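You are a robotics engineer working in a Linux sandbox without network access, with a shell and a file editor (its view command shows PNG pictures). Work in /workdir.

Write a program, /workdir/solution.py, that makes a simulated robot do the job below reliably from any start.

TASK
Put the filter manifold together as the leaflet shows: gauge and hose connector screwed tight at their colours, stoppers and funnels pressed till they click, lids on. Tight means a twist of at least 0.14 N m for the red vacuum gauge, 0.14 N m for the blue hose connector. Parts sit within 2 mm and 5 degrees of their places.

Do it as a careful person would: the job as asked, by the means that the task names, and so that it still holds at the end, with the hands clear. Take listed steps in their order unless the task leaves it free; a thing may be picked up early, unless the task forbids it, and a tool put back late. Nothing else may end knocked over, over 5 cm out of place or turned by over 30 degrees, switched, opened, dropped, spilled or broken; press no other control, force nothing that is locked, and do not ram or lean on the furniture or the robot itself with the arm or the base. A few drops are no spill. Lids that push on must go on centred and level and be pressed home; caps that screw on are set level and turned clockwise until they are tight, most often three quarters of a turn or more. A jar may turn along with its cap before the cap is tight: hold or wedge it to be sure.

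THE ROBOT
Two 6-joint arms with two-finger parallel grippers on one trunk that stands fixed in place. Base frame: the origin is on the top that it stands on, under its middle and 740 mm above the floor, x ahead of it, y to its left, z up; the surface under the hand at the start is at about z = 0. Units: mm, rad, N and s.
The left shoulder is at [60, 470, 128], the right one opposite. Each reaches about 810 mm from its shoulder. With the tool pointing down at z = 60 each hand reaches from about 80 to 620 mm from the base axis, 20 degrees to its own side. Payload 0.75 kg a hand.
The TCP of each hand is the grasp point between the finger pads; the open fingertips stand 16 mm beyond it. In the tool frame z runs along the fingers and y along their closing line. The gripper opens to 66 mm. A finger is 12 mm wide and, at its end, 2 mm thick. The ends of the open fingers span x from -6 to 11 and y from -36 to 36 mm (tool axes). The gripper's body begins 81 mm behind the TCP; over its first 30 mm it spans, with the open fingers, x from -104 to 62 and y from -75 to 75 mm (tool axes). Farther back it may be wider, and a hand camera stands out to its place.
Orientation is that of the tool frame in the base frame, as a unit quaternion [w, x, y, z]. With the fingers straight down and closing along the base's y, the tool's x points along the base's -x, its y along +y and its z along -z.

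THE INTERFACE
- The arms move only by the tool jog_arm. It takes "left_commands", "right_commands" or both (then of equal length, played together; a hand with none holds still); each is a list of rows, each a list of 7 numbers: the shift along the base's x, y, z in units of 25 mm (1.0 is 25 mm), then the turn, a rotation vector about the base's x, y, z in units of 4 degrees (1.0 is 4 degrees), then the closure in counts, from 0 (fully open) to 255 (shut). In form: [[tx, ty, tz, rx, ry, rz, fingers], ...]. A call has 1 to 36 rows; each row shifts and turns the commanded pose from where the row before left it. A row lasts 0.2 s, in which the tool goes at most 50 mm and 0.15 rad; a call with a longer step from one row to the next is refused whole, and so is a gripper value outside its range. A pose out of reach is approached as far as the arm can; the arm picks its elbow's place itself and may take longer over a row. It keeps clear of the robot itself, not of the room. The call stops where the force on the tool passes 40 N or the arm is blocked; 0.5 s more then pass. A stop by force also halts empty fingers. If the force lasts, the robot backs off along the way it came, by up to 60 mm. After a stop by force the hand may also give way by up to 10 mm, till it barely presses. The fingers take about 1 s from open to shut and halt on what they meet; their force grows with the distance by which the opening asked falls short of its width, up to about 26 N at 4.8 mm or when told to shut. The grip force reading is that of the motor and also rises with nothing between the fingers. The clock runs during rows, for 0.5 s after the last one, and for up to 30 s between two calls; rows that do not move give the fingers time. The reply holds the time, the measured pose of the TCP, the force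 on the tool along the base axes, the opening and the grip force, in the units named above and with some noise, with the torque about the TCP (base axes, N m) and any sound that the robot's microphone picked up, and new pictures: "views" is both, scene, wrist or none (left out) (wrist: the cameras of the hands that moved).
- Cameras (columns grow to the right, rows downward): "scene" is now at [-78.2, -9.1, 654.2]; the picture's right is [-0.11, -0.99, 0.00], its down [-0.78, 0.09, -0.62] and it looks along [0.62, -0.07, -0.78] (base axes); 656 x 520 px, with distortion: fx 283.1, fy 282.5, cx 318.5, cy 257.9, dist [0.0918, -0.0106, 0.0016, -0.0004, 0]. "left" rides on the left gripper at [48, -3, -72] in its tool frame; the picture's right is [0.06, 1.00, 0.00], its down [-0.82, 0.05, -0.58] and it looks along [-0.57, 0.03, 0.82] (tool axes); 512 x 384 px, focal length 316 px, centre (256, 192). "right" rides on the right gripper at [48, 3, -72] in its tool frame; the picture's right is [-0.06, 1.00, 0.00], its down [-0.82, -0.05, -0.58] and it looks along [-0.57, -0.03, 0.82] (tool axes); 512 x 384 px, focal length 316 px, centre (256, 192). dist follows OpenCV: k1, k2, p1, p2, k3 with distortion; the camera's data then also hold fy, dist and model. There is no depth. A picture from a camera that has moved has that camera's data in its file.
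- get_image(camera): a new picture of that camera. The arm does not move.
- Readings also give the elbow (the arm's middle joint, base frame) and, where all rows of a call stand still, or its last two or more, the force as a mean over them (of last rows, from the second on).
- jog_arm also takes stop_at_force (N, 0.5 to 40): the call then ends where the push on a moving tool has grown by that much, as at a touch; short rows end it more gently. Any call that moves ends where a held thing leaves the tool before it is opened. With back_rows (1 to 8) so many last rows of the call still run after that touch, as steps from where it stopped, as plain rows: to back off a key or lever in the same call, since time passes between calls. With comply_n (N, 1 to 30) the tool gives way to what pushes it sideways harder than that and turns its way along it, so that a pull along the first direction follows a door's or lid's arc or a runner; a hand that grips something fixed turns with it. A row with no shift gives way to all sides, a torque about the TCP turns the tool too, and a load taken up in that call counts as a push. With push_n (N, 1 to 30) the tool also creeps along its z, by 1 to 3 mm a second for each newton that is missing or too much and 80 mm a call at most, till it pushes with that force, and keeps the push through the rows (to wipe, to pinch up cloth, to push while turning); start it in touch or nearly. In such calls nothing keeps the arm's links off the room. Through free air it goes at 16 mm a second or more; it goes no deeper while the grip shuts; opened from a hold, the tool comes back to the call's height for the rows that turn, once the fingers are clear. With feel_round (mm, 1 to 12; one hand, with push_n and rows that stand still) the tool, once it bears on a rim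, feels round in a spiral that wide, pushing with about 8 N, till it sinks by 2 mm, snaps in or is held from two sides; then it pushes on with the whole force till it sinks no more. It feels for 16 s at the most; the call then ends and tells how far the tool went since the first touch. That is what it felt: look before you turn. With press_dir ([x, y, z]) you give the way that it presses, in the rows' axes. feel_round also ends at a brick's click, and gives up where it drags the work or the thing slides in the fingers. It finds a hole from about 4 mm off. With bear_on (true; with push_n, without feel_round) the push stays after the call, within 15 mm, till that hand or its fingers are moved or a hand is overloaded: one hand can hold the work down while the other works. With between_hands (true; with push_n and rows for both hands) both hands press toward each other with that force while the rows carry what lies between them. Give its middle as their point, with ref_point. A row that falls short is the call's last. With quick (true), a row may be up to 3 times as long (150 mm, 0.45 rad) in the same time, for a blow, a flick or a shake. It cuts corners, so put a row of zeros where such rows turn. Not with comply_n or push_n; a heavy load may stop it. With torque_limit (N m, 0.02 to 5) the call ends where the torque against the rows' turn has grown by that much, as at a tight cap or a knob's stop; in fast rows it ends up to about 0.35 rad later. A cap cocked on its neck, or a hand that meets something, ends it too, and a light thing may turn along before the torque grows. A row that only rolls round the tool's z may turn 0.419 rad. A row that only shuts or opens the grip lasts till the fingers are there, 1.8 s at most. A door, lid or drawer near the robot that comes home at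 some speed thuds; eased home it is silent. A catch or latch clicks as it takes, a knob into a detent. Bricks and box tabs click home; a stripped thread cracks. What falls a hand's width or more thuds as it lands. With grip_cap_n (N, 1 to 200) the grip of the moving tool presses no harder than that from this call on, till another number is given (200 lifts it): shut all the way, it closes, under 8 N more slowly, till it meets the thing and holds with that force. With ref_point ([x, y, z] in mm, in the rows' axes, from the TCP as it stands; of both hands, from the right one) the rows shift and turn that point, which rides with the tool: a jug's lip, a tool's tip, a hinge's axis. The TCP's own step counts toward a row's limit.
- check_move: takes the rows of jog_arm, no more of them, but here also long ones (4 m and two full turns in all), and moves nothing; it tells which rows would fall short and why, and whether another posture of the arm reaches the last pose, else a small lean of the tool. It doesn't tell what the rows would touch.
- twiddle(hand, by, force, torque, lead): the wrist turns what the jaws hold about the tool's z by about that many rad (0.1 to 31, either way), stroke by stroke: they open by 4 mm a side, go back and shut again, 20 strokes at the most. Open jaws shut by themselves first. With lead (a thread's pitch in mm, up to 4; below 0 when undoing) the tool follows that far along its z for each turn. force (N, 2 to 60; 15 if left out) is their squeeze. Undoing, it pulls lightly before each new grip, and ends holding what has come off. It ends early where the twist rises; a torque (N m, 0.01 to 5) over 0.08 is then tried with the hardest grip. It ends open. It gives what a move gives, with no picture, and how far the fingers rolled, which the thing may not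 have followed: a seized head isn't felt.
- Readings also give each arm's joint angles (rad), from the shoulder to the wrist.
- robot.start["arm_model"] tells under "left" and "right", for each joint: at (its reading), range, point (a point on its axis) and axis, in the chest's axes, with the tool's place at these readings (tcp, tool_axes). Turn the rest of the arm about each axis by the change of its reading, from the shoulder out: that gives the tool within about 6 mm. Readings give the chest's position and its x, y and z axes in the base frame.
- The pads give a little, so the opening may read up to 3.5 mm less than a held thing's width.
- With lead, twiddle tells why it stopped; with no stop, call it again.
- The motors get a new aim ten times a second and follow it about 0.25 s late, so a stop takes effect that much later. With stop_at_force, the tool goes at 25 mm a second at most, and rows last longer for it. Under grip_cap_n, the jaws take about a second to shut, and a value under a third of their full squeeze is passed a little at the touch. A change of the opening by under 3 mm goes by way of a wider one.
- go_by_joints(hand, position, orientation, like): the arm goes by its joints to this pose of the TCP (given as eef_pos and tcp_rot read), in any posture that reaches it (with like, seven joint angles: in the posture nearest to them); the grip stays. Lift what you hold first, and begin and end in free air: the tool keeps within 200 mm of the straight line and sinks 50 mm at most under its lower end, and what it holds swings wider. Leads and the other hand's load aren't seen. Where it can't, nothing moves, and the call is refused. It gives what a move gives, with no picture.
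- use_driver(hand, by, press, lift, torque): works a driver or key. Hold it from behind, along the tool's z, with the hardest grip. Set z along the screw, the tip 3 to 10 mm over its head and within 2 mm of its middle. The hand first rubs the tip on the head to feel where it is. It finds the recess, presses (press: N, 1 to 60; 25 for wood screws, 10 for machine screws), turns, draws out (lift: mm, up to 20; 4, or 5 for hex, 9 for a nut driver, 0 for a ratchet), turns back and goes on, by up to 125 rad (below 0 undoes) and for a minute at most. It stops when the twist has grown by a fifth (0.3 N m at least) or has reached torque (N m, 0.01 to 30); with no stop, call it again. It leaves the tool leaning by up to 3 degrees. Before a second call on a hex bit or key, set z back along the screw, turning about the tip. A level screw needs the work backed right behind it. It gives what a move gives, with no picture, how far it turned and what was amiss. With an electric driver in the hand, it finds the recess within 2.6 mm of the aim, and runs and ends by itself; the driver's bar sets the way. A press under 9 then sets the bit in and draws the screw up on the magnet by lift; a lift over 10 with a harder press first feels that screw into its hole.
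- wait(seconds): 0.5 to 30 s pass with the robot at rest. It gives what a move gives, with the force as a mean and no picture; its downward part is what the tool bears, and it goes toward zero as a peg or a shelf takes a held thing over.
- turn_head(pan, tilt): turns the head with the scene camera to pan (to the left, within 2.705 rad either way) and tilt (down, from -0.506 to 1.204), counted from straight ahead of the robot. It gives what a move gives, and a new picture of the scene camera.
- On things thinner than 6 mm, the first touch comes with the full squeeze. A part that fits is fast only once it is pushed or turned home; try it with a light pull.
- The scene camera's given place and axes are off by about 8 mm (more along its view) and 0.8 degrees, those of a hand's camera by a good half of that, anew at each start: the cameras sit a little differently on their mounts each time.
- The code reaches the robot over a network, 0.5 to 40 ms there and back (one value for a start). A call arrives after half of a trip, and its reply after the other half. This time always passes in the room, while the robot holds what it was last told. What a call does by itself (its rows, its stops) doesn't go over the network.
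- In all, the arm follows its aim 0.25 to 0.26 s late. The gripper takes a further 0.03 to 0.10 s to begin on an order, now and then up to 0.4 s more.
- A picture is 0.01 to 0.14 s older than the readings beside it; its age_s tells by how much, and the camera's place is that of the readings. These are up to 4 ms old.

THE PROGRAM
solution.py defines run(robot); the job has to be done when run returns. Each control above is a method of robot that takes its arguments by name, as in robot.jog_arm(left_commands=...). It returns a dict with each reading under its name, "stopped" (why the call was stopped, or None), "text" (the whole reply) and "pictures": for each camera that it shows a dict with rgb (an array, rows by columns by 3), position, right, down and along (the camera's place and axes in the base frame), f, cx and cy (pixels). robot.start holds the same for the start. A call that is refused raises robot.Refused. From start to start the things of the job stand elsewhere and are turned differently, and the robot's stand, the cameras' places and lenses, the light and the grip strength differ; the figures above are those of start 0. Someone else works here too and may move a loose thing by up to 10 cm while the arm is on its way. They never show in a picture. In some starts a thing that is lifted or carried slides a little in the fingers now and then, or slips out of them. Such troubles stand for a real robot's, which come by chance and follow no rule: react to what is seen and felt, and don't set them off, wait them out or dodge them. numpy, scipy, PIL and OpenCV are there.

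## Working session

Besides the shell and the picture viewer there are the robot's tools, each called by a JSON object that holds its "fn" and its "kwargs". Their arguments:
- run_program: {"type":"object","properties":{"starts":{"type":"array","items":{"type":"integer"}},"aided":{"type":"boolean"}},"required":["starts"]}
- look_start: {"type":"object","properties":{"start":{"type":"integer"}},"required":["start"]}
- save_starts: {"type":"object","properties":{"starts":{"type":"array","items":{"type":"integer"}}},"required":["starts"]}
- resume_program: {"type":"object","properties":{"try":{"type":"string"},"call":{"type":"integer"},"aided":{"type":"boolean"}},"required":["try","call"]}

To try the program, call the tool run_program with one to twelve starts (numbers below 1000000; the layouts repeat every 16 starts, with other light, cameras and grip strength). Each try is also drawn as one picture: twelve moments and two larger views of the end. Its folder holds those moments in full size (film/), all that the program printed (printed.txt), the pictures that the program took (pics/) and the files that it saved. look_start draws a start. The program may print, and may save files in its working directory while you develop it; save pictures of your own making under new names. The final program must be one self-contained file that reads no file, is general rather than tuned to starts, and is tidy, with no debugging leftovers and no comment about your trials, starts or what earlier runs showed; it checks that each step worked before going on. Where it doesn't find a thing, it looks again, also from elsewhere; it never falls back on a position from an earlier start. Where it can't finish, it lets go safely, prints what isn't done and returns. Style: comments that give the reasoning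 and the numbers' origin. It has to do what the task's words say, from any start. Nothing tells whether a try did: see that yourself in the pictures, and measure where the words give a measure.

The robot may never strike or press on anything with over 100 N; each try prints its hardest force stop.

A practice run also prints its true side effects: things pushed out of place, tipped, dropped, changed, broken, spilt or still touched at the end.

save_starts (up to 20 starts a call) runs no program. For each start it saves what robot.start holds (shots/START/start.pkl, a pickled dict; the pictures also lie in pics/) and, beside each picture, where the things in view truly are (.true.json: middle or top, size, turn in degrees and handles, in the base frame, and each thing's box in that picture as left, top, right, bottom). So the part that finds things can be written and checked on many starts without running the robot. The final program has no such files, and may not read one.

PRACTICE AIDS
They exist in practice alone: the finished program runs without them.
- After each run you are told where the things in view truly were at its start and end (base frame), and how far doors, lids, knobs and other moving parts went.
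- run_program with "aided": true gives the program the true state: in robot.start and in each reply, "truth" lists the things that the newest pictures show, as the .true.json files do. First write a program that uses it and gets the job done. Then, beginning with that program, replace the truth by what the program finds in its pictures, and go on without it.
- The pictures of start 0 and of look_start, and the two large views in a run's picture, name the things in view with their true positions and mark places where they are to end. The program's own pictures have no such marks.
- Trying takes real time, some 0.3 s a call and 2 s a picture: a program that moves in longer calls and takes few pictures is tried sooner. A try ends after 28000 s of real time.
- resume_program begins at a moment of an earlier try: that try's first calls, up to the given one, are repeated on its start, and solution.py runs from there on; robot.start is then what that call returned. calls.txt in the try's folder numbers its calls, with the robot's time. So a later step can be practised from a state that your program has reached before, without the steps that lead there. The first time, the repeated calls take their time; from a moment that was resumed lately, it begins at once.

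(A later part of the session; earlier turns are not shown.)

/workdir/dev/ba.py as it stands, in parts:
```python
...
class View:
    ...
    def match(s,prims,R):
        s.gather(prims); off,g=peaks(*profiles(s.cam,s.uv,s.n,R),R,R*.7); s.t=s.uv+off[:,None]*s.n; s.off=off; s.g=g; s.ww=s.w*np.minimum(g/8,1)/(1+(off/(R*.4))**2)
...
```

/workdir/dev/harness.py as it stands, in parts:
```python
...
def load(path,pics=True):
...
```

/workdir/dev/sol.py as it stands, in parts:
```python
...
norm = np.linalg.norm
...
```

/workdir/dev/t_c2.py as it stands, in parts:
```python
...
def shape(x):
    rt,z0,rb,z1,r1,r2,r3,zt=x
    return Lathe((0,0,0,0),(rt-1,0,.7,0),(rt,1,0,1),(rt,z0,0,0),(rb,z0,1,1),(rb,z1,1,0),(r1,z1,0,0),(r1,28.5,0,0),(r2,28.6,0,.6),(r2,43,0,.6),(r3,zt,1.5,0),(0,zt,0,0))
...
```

View /workdir/runs/026_start160/film.png

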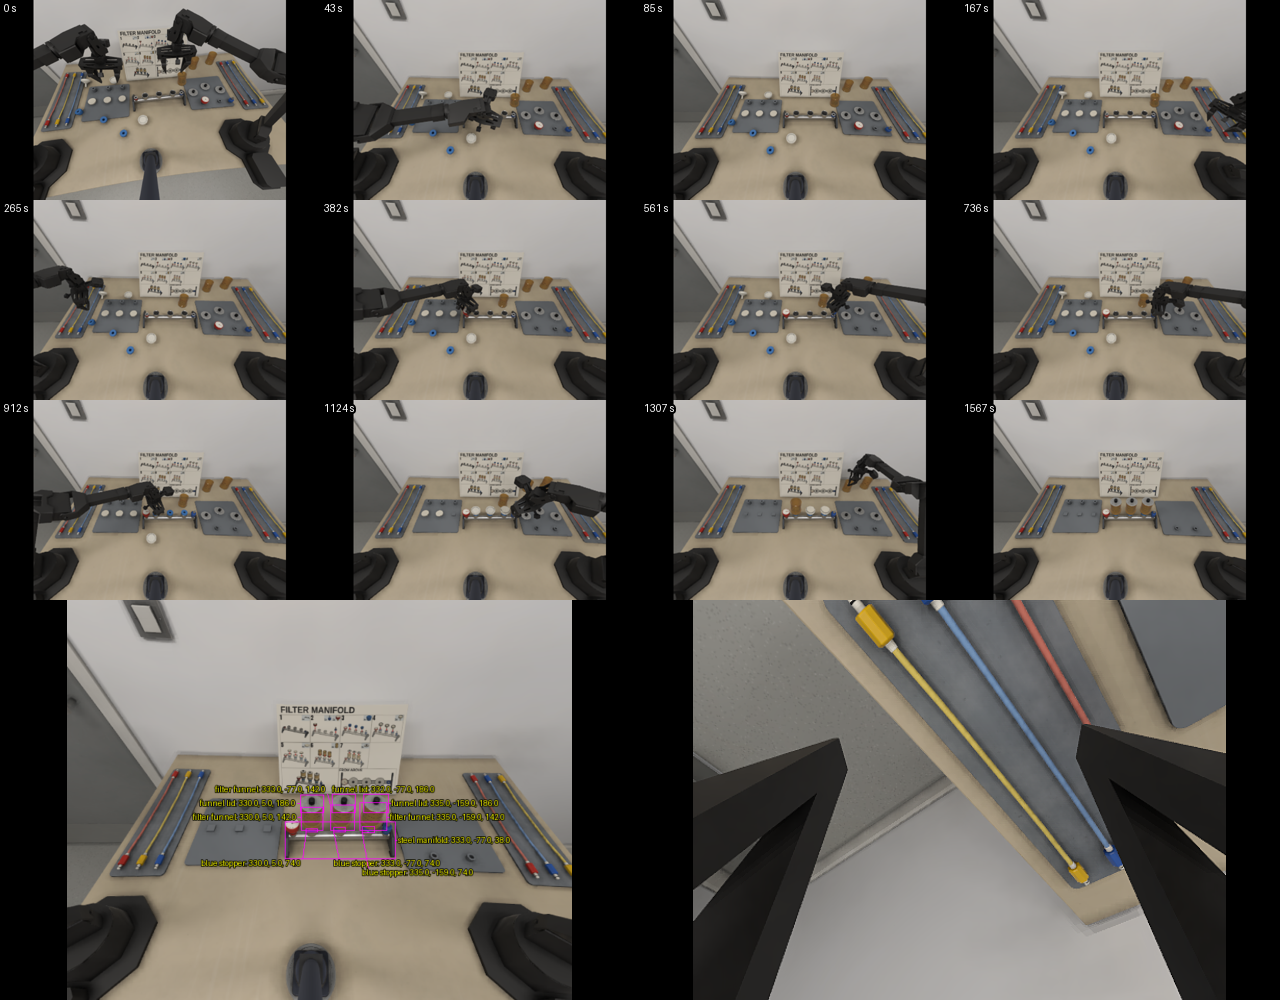

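```bash
cd /workdir && python - <<'E'
import cv2,glob,numpy as np
ims=[]
for s in (160,161,162,163,164,165,166,167,169,171,173,175):
    f=sorted(glob.glob(f'runs/026_start{s}/film/11_*.png'))[0]; im=cv2.imread(f)
    h,w=im.shape[:2]
    c=im[int(h*.42):int(h*.78),int(w*.36):int(w*.72)]
    c=cv2.resize(c,(440,350),interpolation=cv2.INTER_CUBIC); cv2.putText(c,str(s),(4,16),0,.6,(0,255,255),2); ims.append(c)
cv2.imwrite('tmp/ends026.png',np.vstack([np.hstack(ims[i:i+4]) for i in (0,4,8)]))
print(h,w)
E
ls runs/026_start160/pics | wc -l; ls runs/026_start160/pics | sed -n 1,8p; sed -n 100,140p runs/026_start160/calls.txt | tr '\n' ';'; cat runs/026_start160/pics/050_*.json | head -c 700
```

```text
400 640
386
000_left.json
000_left.png
000_right.json
000_right.png
000_scene.json
000_scene.png
007_scene.json
007_scene.png
100 403.6 s jog_arm;101 404.6 s jog_arm;102 406.1 s jog_arm;103 406.8 s jog_arm;104 407.9 s jog_arm;105 416.6 s jog_arm;106 424.3 s jog_arm;107 426.6 s jog_arm;108 427.9 s jog_arm;109 428.6 s jog_arm;110 436.4 s jog_arm;111 438.3 s jog_arm;112 439.3 s jog_arm;113 440.8 s jog_arm;114 441.5 s jog_arm;115 442.6 s jog_arm;116 452.4 s jog_arm;117 460.1 s jog_arm;118 462.4 s jog_arm;119 463.7 s jog_arm;120 464.4 s jog_arm;121 472.1 s jog_arm;122 474.1 s jog_arm;123 475.1 s jog_arm;124 476.6 s jog_arm;125 477.3 s jog_arm;126 478.2 s jog_arm;127 487.7 s jog_arm;128 495.5 s jog_arm;129 497.8 s jog_arm;130 498.9 s jog_arm;131 500.1 s jog_arm;132 501.2 s jog_arm;133 502.3 s jog_arm;134 503.4 s jog_arm;135 504.7 s jog_arm;136 505.4 s jog_arm;137 507.1 s jog_arm;138 508.1 s jog_arm;139 508.8 s go_by_joints;140 514.3 s jog_arm;{"position": [323.4, -395.6, 217.3], "right": [-0.9088, 0.417, -0.008], "down": [0.3376, 0.7466, 0.5733], "along": [0.245, 0.5184, -0.8194],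 "f": 315.8, "cx": 256.0, "cy": 192.0, "age_s": 0.027}
```

View /workdir/tmp/ends026.png

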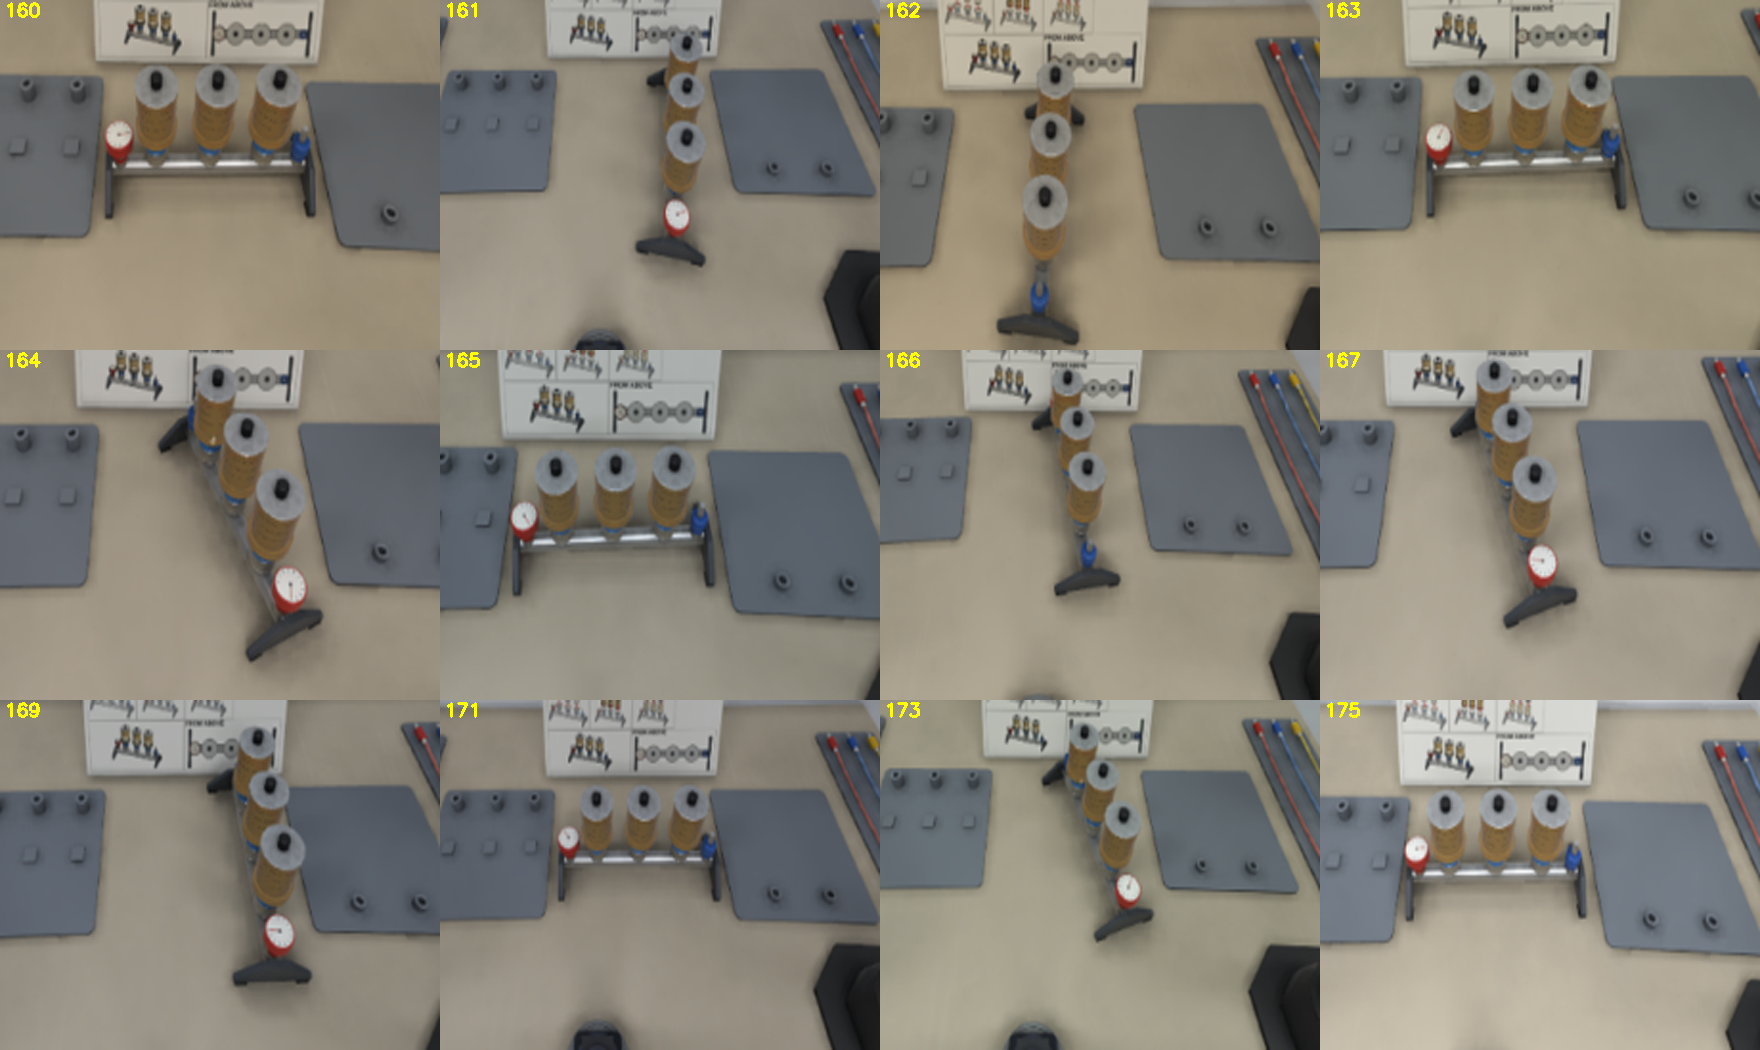

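```bash
cd /workdir && python - <<'E'
import cv2,glob,numpy as np,re
rows=[]
ims=[]
for s in (160,162,163,169,171):
    calls=[l.split() for l in open(f'runs/026_start{s}/calls.txt')]
    anch=[int(c[0]) for c in calls if c[3]=='go_by_joints' and int(c[0])>5]
    pics=sorted((int(re.match(r'(\d+)',f.split('/')[-1]).group(1)),f) for f in glob.glob(f'runs/026_start{s}/pics/*.png') if 'scene' not in f)
    t={int(c[0]):float(c[1]) for c in calls}
    # the end of a screwing: a set-anew call that follows a long series of strokes
    ends=[a for a in anch if sum(6.5<t[k]-t[k-1]<11 for k in range(max(a-45,2),a))>=4]
    ends=[a for i,a in enumerate(ends) if i+1==len(ends) or ends[i+1]-a>35]
    print(s,anch,ends)
    for a in ends[:2]:
        n,f=next(p for p in pics if p[0]>a)
        im=cv2.imread(f)[::-1,::-1][110:330,146:366]
        im=cv2.resize(np.ascontiguousarray(im),None,fx=1.6,fy=1.6,interpolation=cv2.INTER_CUBIC)
        cv2.putText(im,f'{s} #{n}',(4,16),0,.55,(0,255,255),2); ims.append(im)
while len(ims)%5: ims.append(np.zeros_like(ims[0]))
ims=ims[0::2]+ims[1::2]
cv2.imwrite('tmp/thr026.png',np.vstack([np.hstack(ims[i:i+5]) for i in range(0,len(ims),5)]))
E
```

```text
160 [139, 146, 232, 248, 501] [146, 248]
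162 [177, 193, 364] [193]
163 [150, 237, 257, 280, 342] [150, 257, 342]
169 [143, 227, 247] [143, 247]
171 [146, 223] [146, 223]
```

View /workdir/tmp/thr026.png

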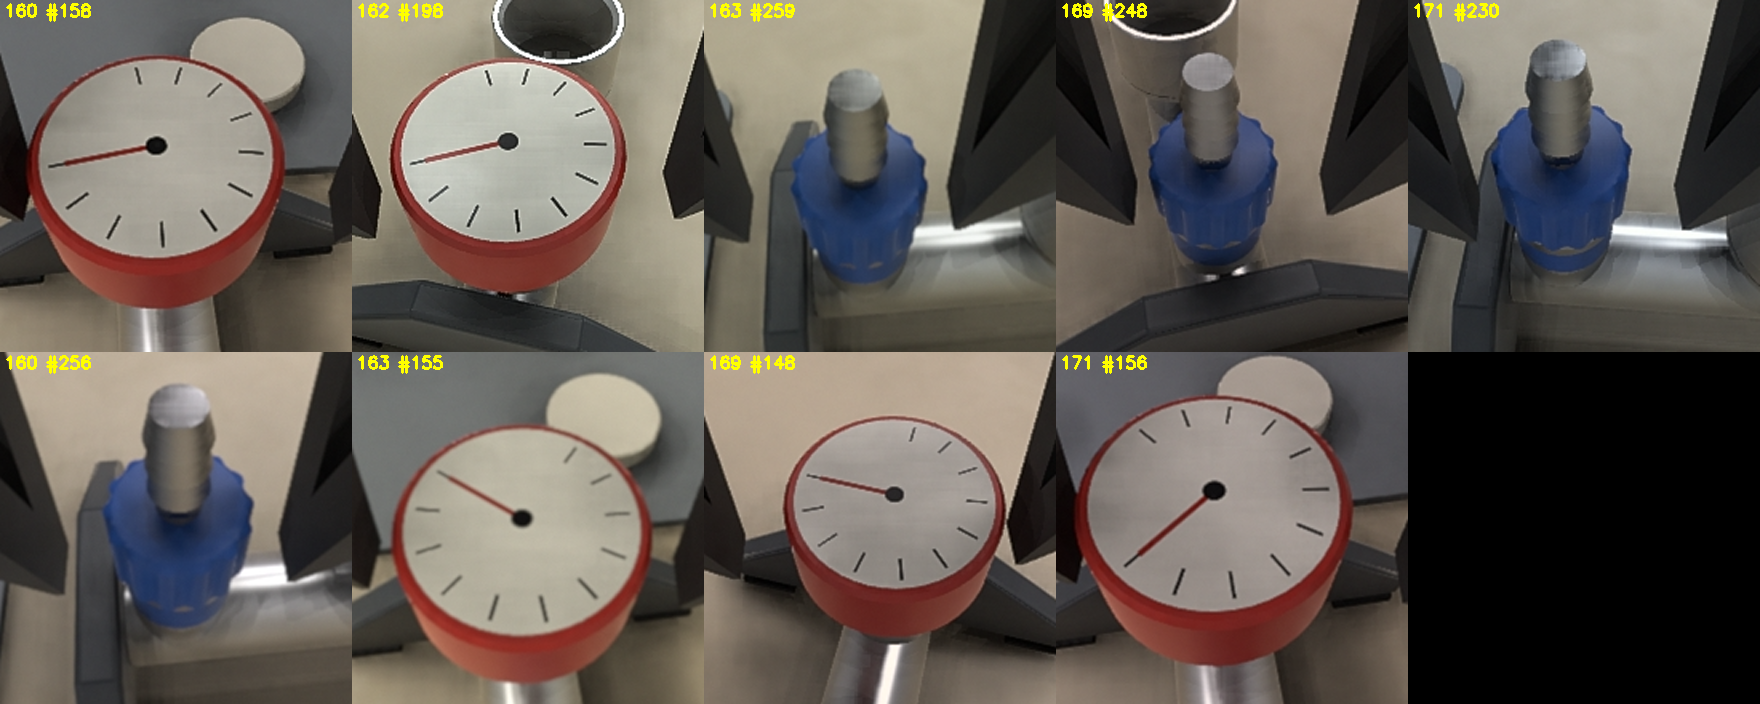

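```bash
cd /workdir && python - <<'E'
import cv2,glob,json,numpy as np,re
M={160:(333,-77,-88),162:(265,-31,173),163:(324,-78,-88),169:(340,-174,2),171:(281,-80,-90)}
rows=[]
for side,z in ((-1,73),(1,72)):
    row=[]
    for s,(x,y,a) in M.items():
        p=np.array([x+side*137*np.cos(np.radians(a)),y+side*137*np.sin(np.radians(a)),z]); best=None
        for f in sorted(glob.glob(f'runs/026_start{s}/pics/*.json')):
            if 'scene' in f: continue
            c=json.load(open(f)); d=p-c['position']; r=np.linalg.norm(d)
            if d@c['along']<50: continue
            u=256+c['f']*(d@c['right'])/(d@c['along']); v=192+c['f']*(d@c['down'])/(d@c['along'])
            n=int(f.split('/')[-1][:3])
            if 175<r<225 and abs(u-256)<45 and abs(v-145)<50 and c['along'][2]>-.72 and 130<n<420: best=(n,f,u,v,r)
        n,f,u,v,r=best
        im=cv2.getRectSubPix(cv2.imread(f[:-4]+'png'),(130,130),(u,v))[::-1,::-1]
        im=cv2.resize(np.ascontiguousarray(im),None,fx=2.7,fy=2.7,interpolation=cv2.INTER_CUBIC)
        cv2.putText(im,f'{s} #{n}',(4,16),0,.55,(0,255,255),2); row.append(im)
    rows.append(np.hstack(row))
cv2.imwrite('tmp/thr026b.png',np.vstack(rows))
E
```

```text
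(no output)
```

View /workdir/tmp/thr026b.png

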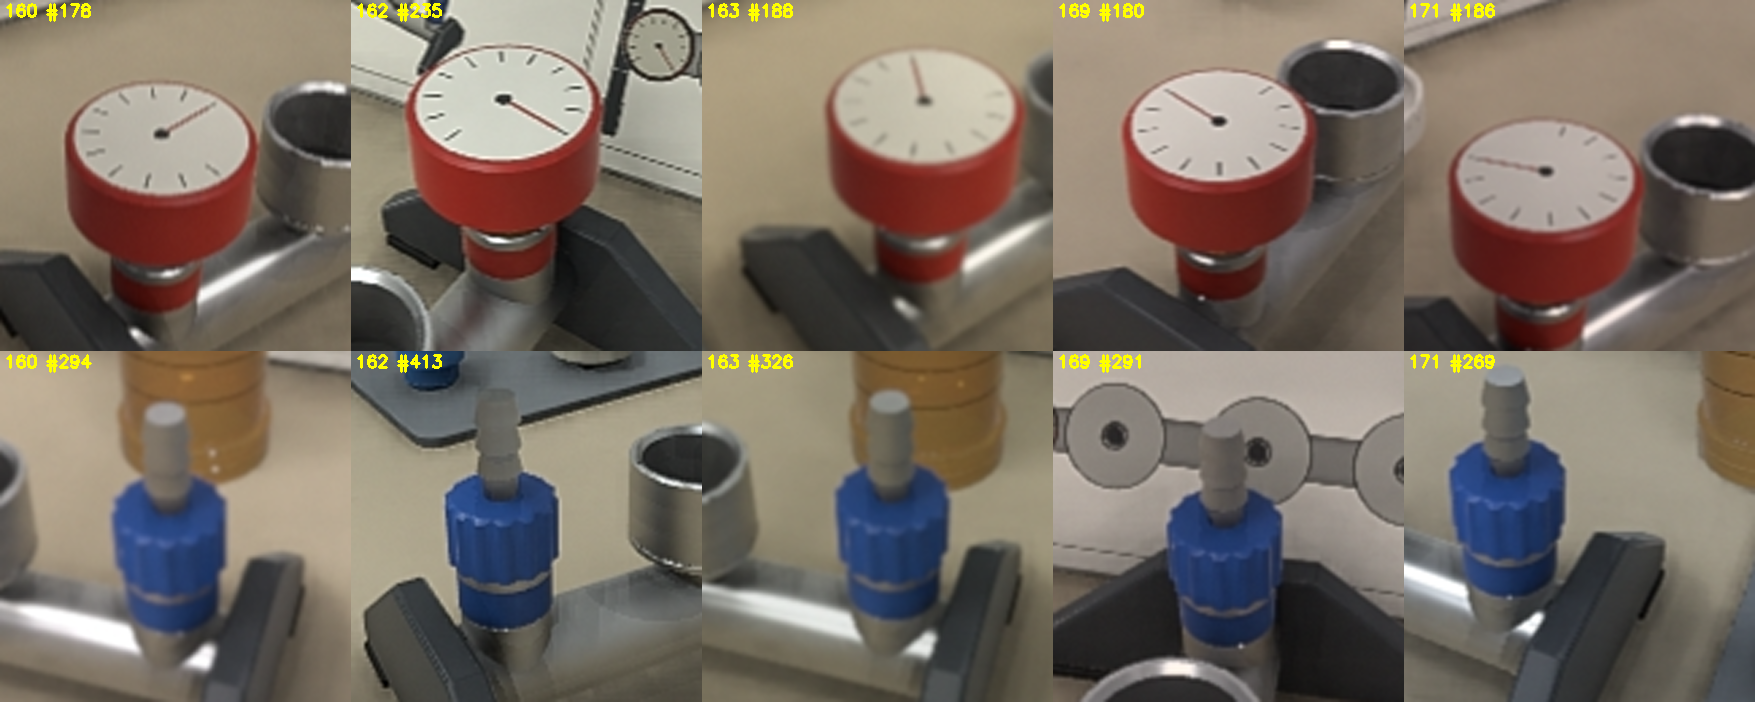

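```bash
cd /workdir && grep -nE "open\(|pickle|truth|np\.load|imread|imwrite|note\(|TODO|debug|trial|\bstarts?\b|earlier run|layout|print\(" solution.py; echo ----; sed -n '60,615p' solution.py | grep -nE '#|"""' | cut -d: -f2- | cut -c1-130
```

```text
442:        some, starts = np.s_[::1 + len(points) // 160], []
448:            starts.append((score.max(), d))
449:        for _, d in sorted(starts, key=lambda s: -s[0])[:4]:
615:# Link lengths, from robot.start["arm_model"]. The upper arm stands BEND off its joint's zero.
649:        self.read(robot.start)
650:        self.mount = inv(self.read_pose) @ camera_pose(robot.start["pictures"][side])
1832:                print("Trying again: %s" % trouble)
1843:                print("Trying again: %s" % trouble)
1873:        print("The hands could not be taken clear.")
1881:        print("Stopped:", failure)
1884:        print("Not done: " + ", ".join(kind for kind, _ in job.todo) if job.todo else "The manifold is assembled.")
----
    """The small motion that takes B to A."""
    """The nearest pose that stands flat on the table."""
    """Turns a small motion about one point into the same motion about the point r farther on."""
    """Covariance of a pose, from standard errors of its shift and of its turn about a point."""
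# ---------------------------------------------------------------- shapes
    """A solid of revolution about z.
    """
        """Rows of (point, tangent, outward normal, weight) along the edges that eye may see."""
        """For each point: does the ray from eye meet one of the profile's cones before it?"""
    """A convex solid between two polygons. The edges along the sides in `plain` are not used."""
# All sizes below were measured by fitting these outlines to close pictures from many sides.
# A model is a list of (solid, its pose in the model). A part's origin is the middle of its bottom.
CUP_X, PORT_X = (-82.8, 0.0, 82.8), 138.3        # along the manifold, from its red to its blue end
# The leaflet's board leans back by 30 degrees. Its origin is the middle of its foot.
# A finger in the tool frame, with its tip's inner face at y = 0: a wedge, and the bow behind it.
TIP_X, TIP_Z = 4.6, 15.4                          # the middle of the tip's edge
# ---------------------------------------------------------------- the parts
# The diameter that is gripped, where that is on the axis, and how far the fingertips go past it.
# top, bottom: the grip for fitting it, and the one for when it lies upside down.
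# seat: the height of its bottom over the table when it is home.
# entry: how much higher it may first meet its seat; with a frit, tilted fingertips do so first.
# push: the force reading that shows it to be down; latches: how many must have clicked in its stack by then.
# leans: in degrees, how it lies when it has fallen over; bulk: cylinders (radius, from z, to z) that hold it.
# marks: its coloured pieces (tint, from z, to z, the share of their picture that surely shows the tint).
KINDS = dict(                                      # in the leaflet's order
THREADED = dict(gauge=31, connector=19)           # where they are gripped for screwing
OVERTURNED = rad(125)                             # fingers that are tilted more against its axis hold its bottom
    """A part and its pose: in the base frame if loose, in the tool's if held, in the manifold's if fitted."""
        """Of the fingers that hold it, against its axis."""
    """The pose of a part that rests at a place, with its axis leaning toward the compass direction `turn`."""
    middle = np.mean(KINDS[kind].marks[0][1:3]) * R[:, 2]          # of its main colour, by which it is found
# ---------------------------------------------------------------- fitting outlines to pictures
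    """A picture, the pose it was taken from, and the places in it that something else hides."""
        self.centre = np.array([picture["cx"], picture["cy"]]) - 0.5     # counted from a pixel's middle
        self.screens = []                          # solids in the base frame that may stand in the way
            r2 = np.minimum(x * x + y * y, 3)                # the lens model holds inside the picture only
        """The image's values at these places."""
        """Where the model covers the picture, widened by a margin in pixels."""
        """Points on the model's visible edges, about 5 px apart: place and tangent in the model, and weight."""
        """The points' places in the picture, the edges' normals, and how the places follow a small motion."""
        """Looks along each normal for an edge: its distance in pixels, and its strength from 0 to 1."""
        g = norm(colours[:, 2:] - colours[:, :-2], axis=2) / (3 * np.sqrt(3))       # grey levels per pixel
        """For each shift of up to `reach` pixels: how well the picture's edges run along the outline."""
            # Twice the edge's direction, so that it doesn't matter which side is the brighter one.
        """The few of these poses whose outlines suit the picture best when shifted by up to `reach` mm."""
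                drift = J.mean(0)[:, :2]           # the thing slides on the table
        """The model's pose that suits the picture best, given that it is near T0 with this covariance."""
        # The doubt splits into a shift of the whole outline, which is searched through, and a change
        # of its form, which is sampled.
            for _ in range(1 + (reach > 25)):      # a long shift changes the form too, so it is searched again
            # An edge is good to 0.35 px, but neighbours err alike: at most 60 count as independent.
        # Points that fall together count once, or else a rim seen edge-on would suit any straight edge.
# ---------------------------------------------------------------- finding things by colour
CELL = 3.0                                        # the table's top within the arms' reach, as a grid
# For each tint: the height and radius of the patch that a part shows of it, and the least score that counts.
    """For each colour that things are told by: how well each pixel suits it, from 0 to 1.
    """
    lit = ramp(g, -2.2, -1.8)                      # black has no colour
    """An image as seen from straight above, for things at this height."""
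    """Scores and grid places of the local maxima, best first."""
    """Round patches of a tint with little of it around them: their scores and places."""
    score = (disc_mean(image, radius) - disc_mean(image, 2 * radius)) * 4 / 3       # the disc less the ring
    """Five dark things in a row, the feet and the cups' holes, give guesses; the outline decides."""
    """The board with the leaflet, which stands at the back of the table and faces the robot."""
    """From 0 to 1: whether so many of the part's coloured pieces show their tints, as far as they are in sight."""
    """How sure it is that a part is where it was expected. The hand shades what is near, and white most of all."""
    """Whether a frit at T shows its shaded side. Its outline alone also suits the rim of an empty base."""
    return side < 0.75 * top                      # half as bright with a frit, as bright without
    """The likeliest pose of a part that rests near this place, and a score. One view alone leaves its lean in doubt."""
    ground = place * (1, 1, 0) + (9 if kind == "frit" else 3) * UP   # table or 6 mm tray; frits lie on 12 mm posts
    # Leans in degrees, headings to try, guesses to keep, doubt in the lean, and a handicap for being less likely.
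            score = np.mean([f.quality * colouring(v, kind, f.pose) * min(f.count / 50, 1)     # scraps count less
            # Upside down, a lid or a funnel has nearly the same outline as upright; and nothing sinks into the table.
# ---------------------------------------------------------------- the arms
# Link lengths, from robot.start["arm_model"]. The upper arm stands BEND off its joint's zero.
```

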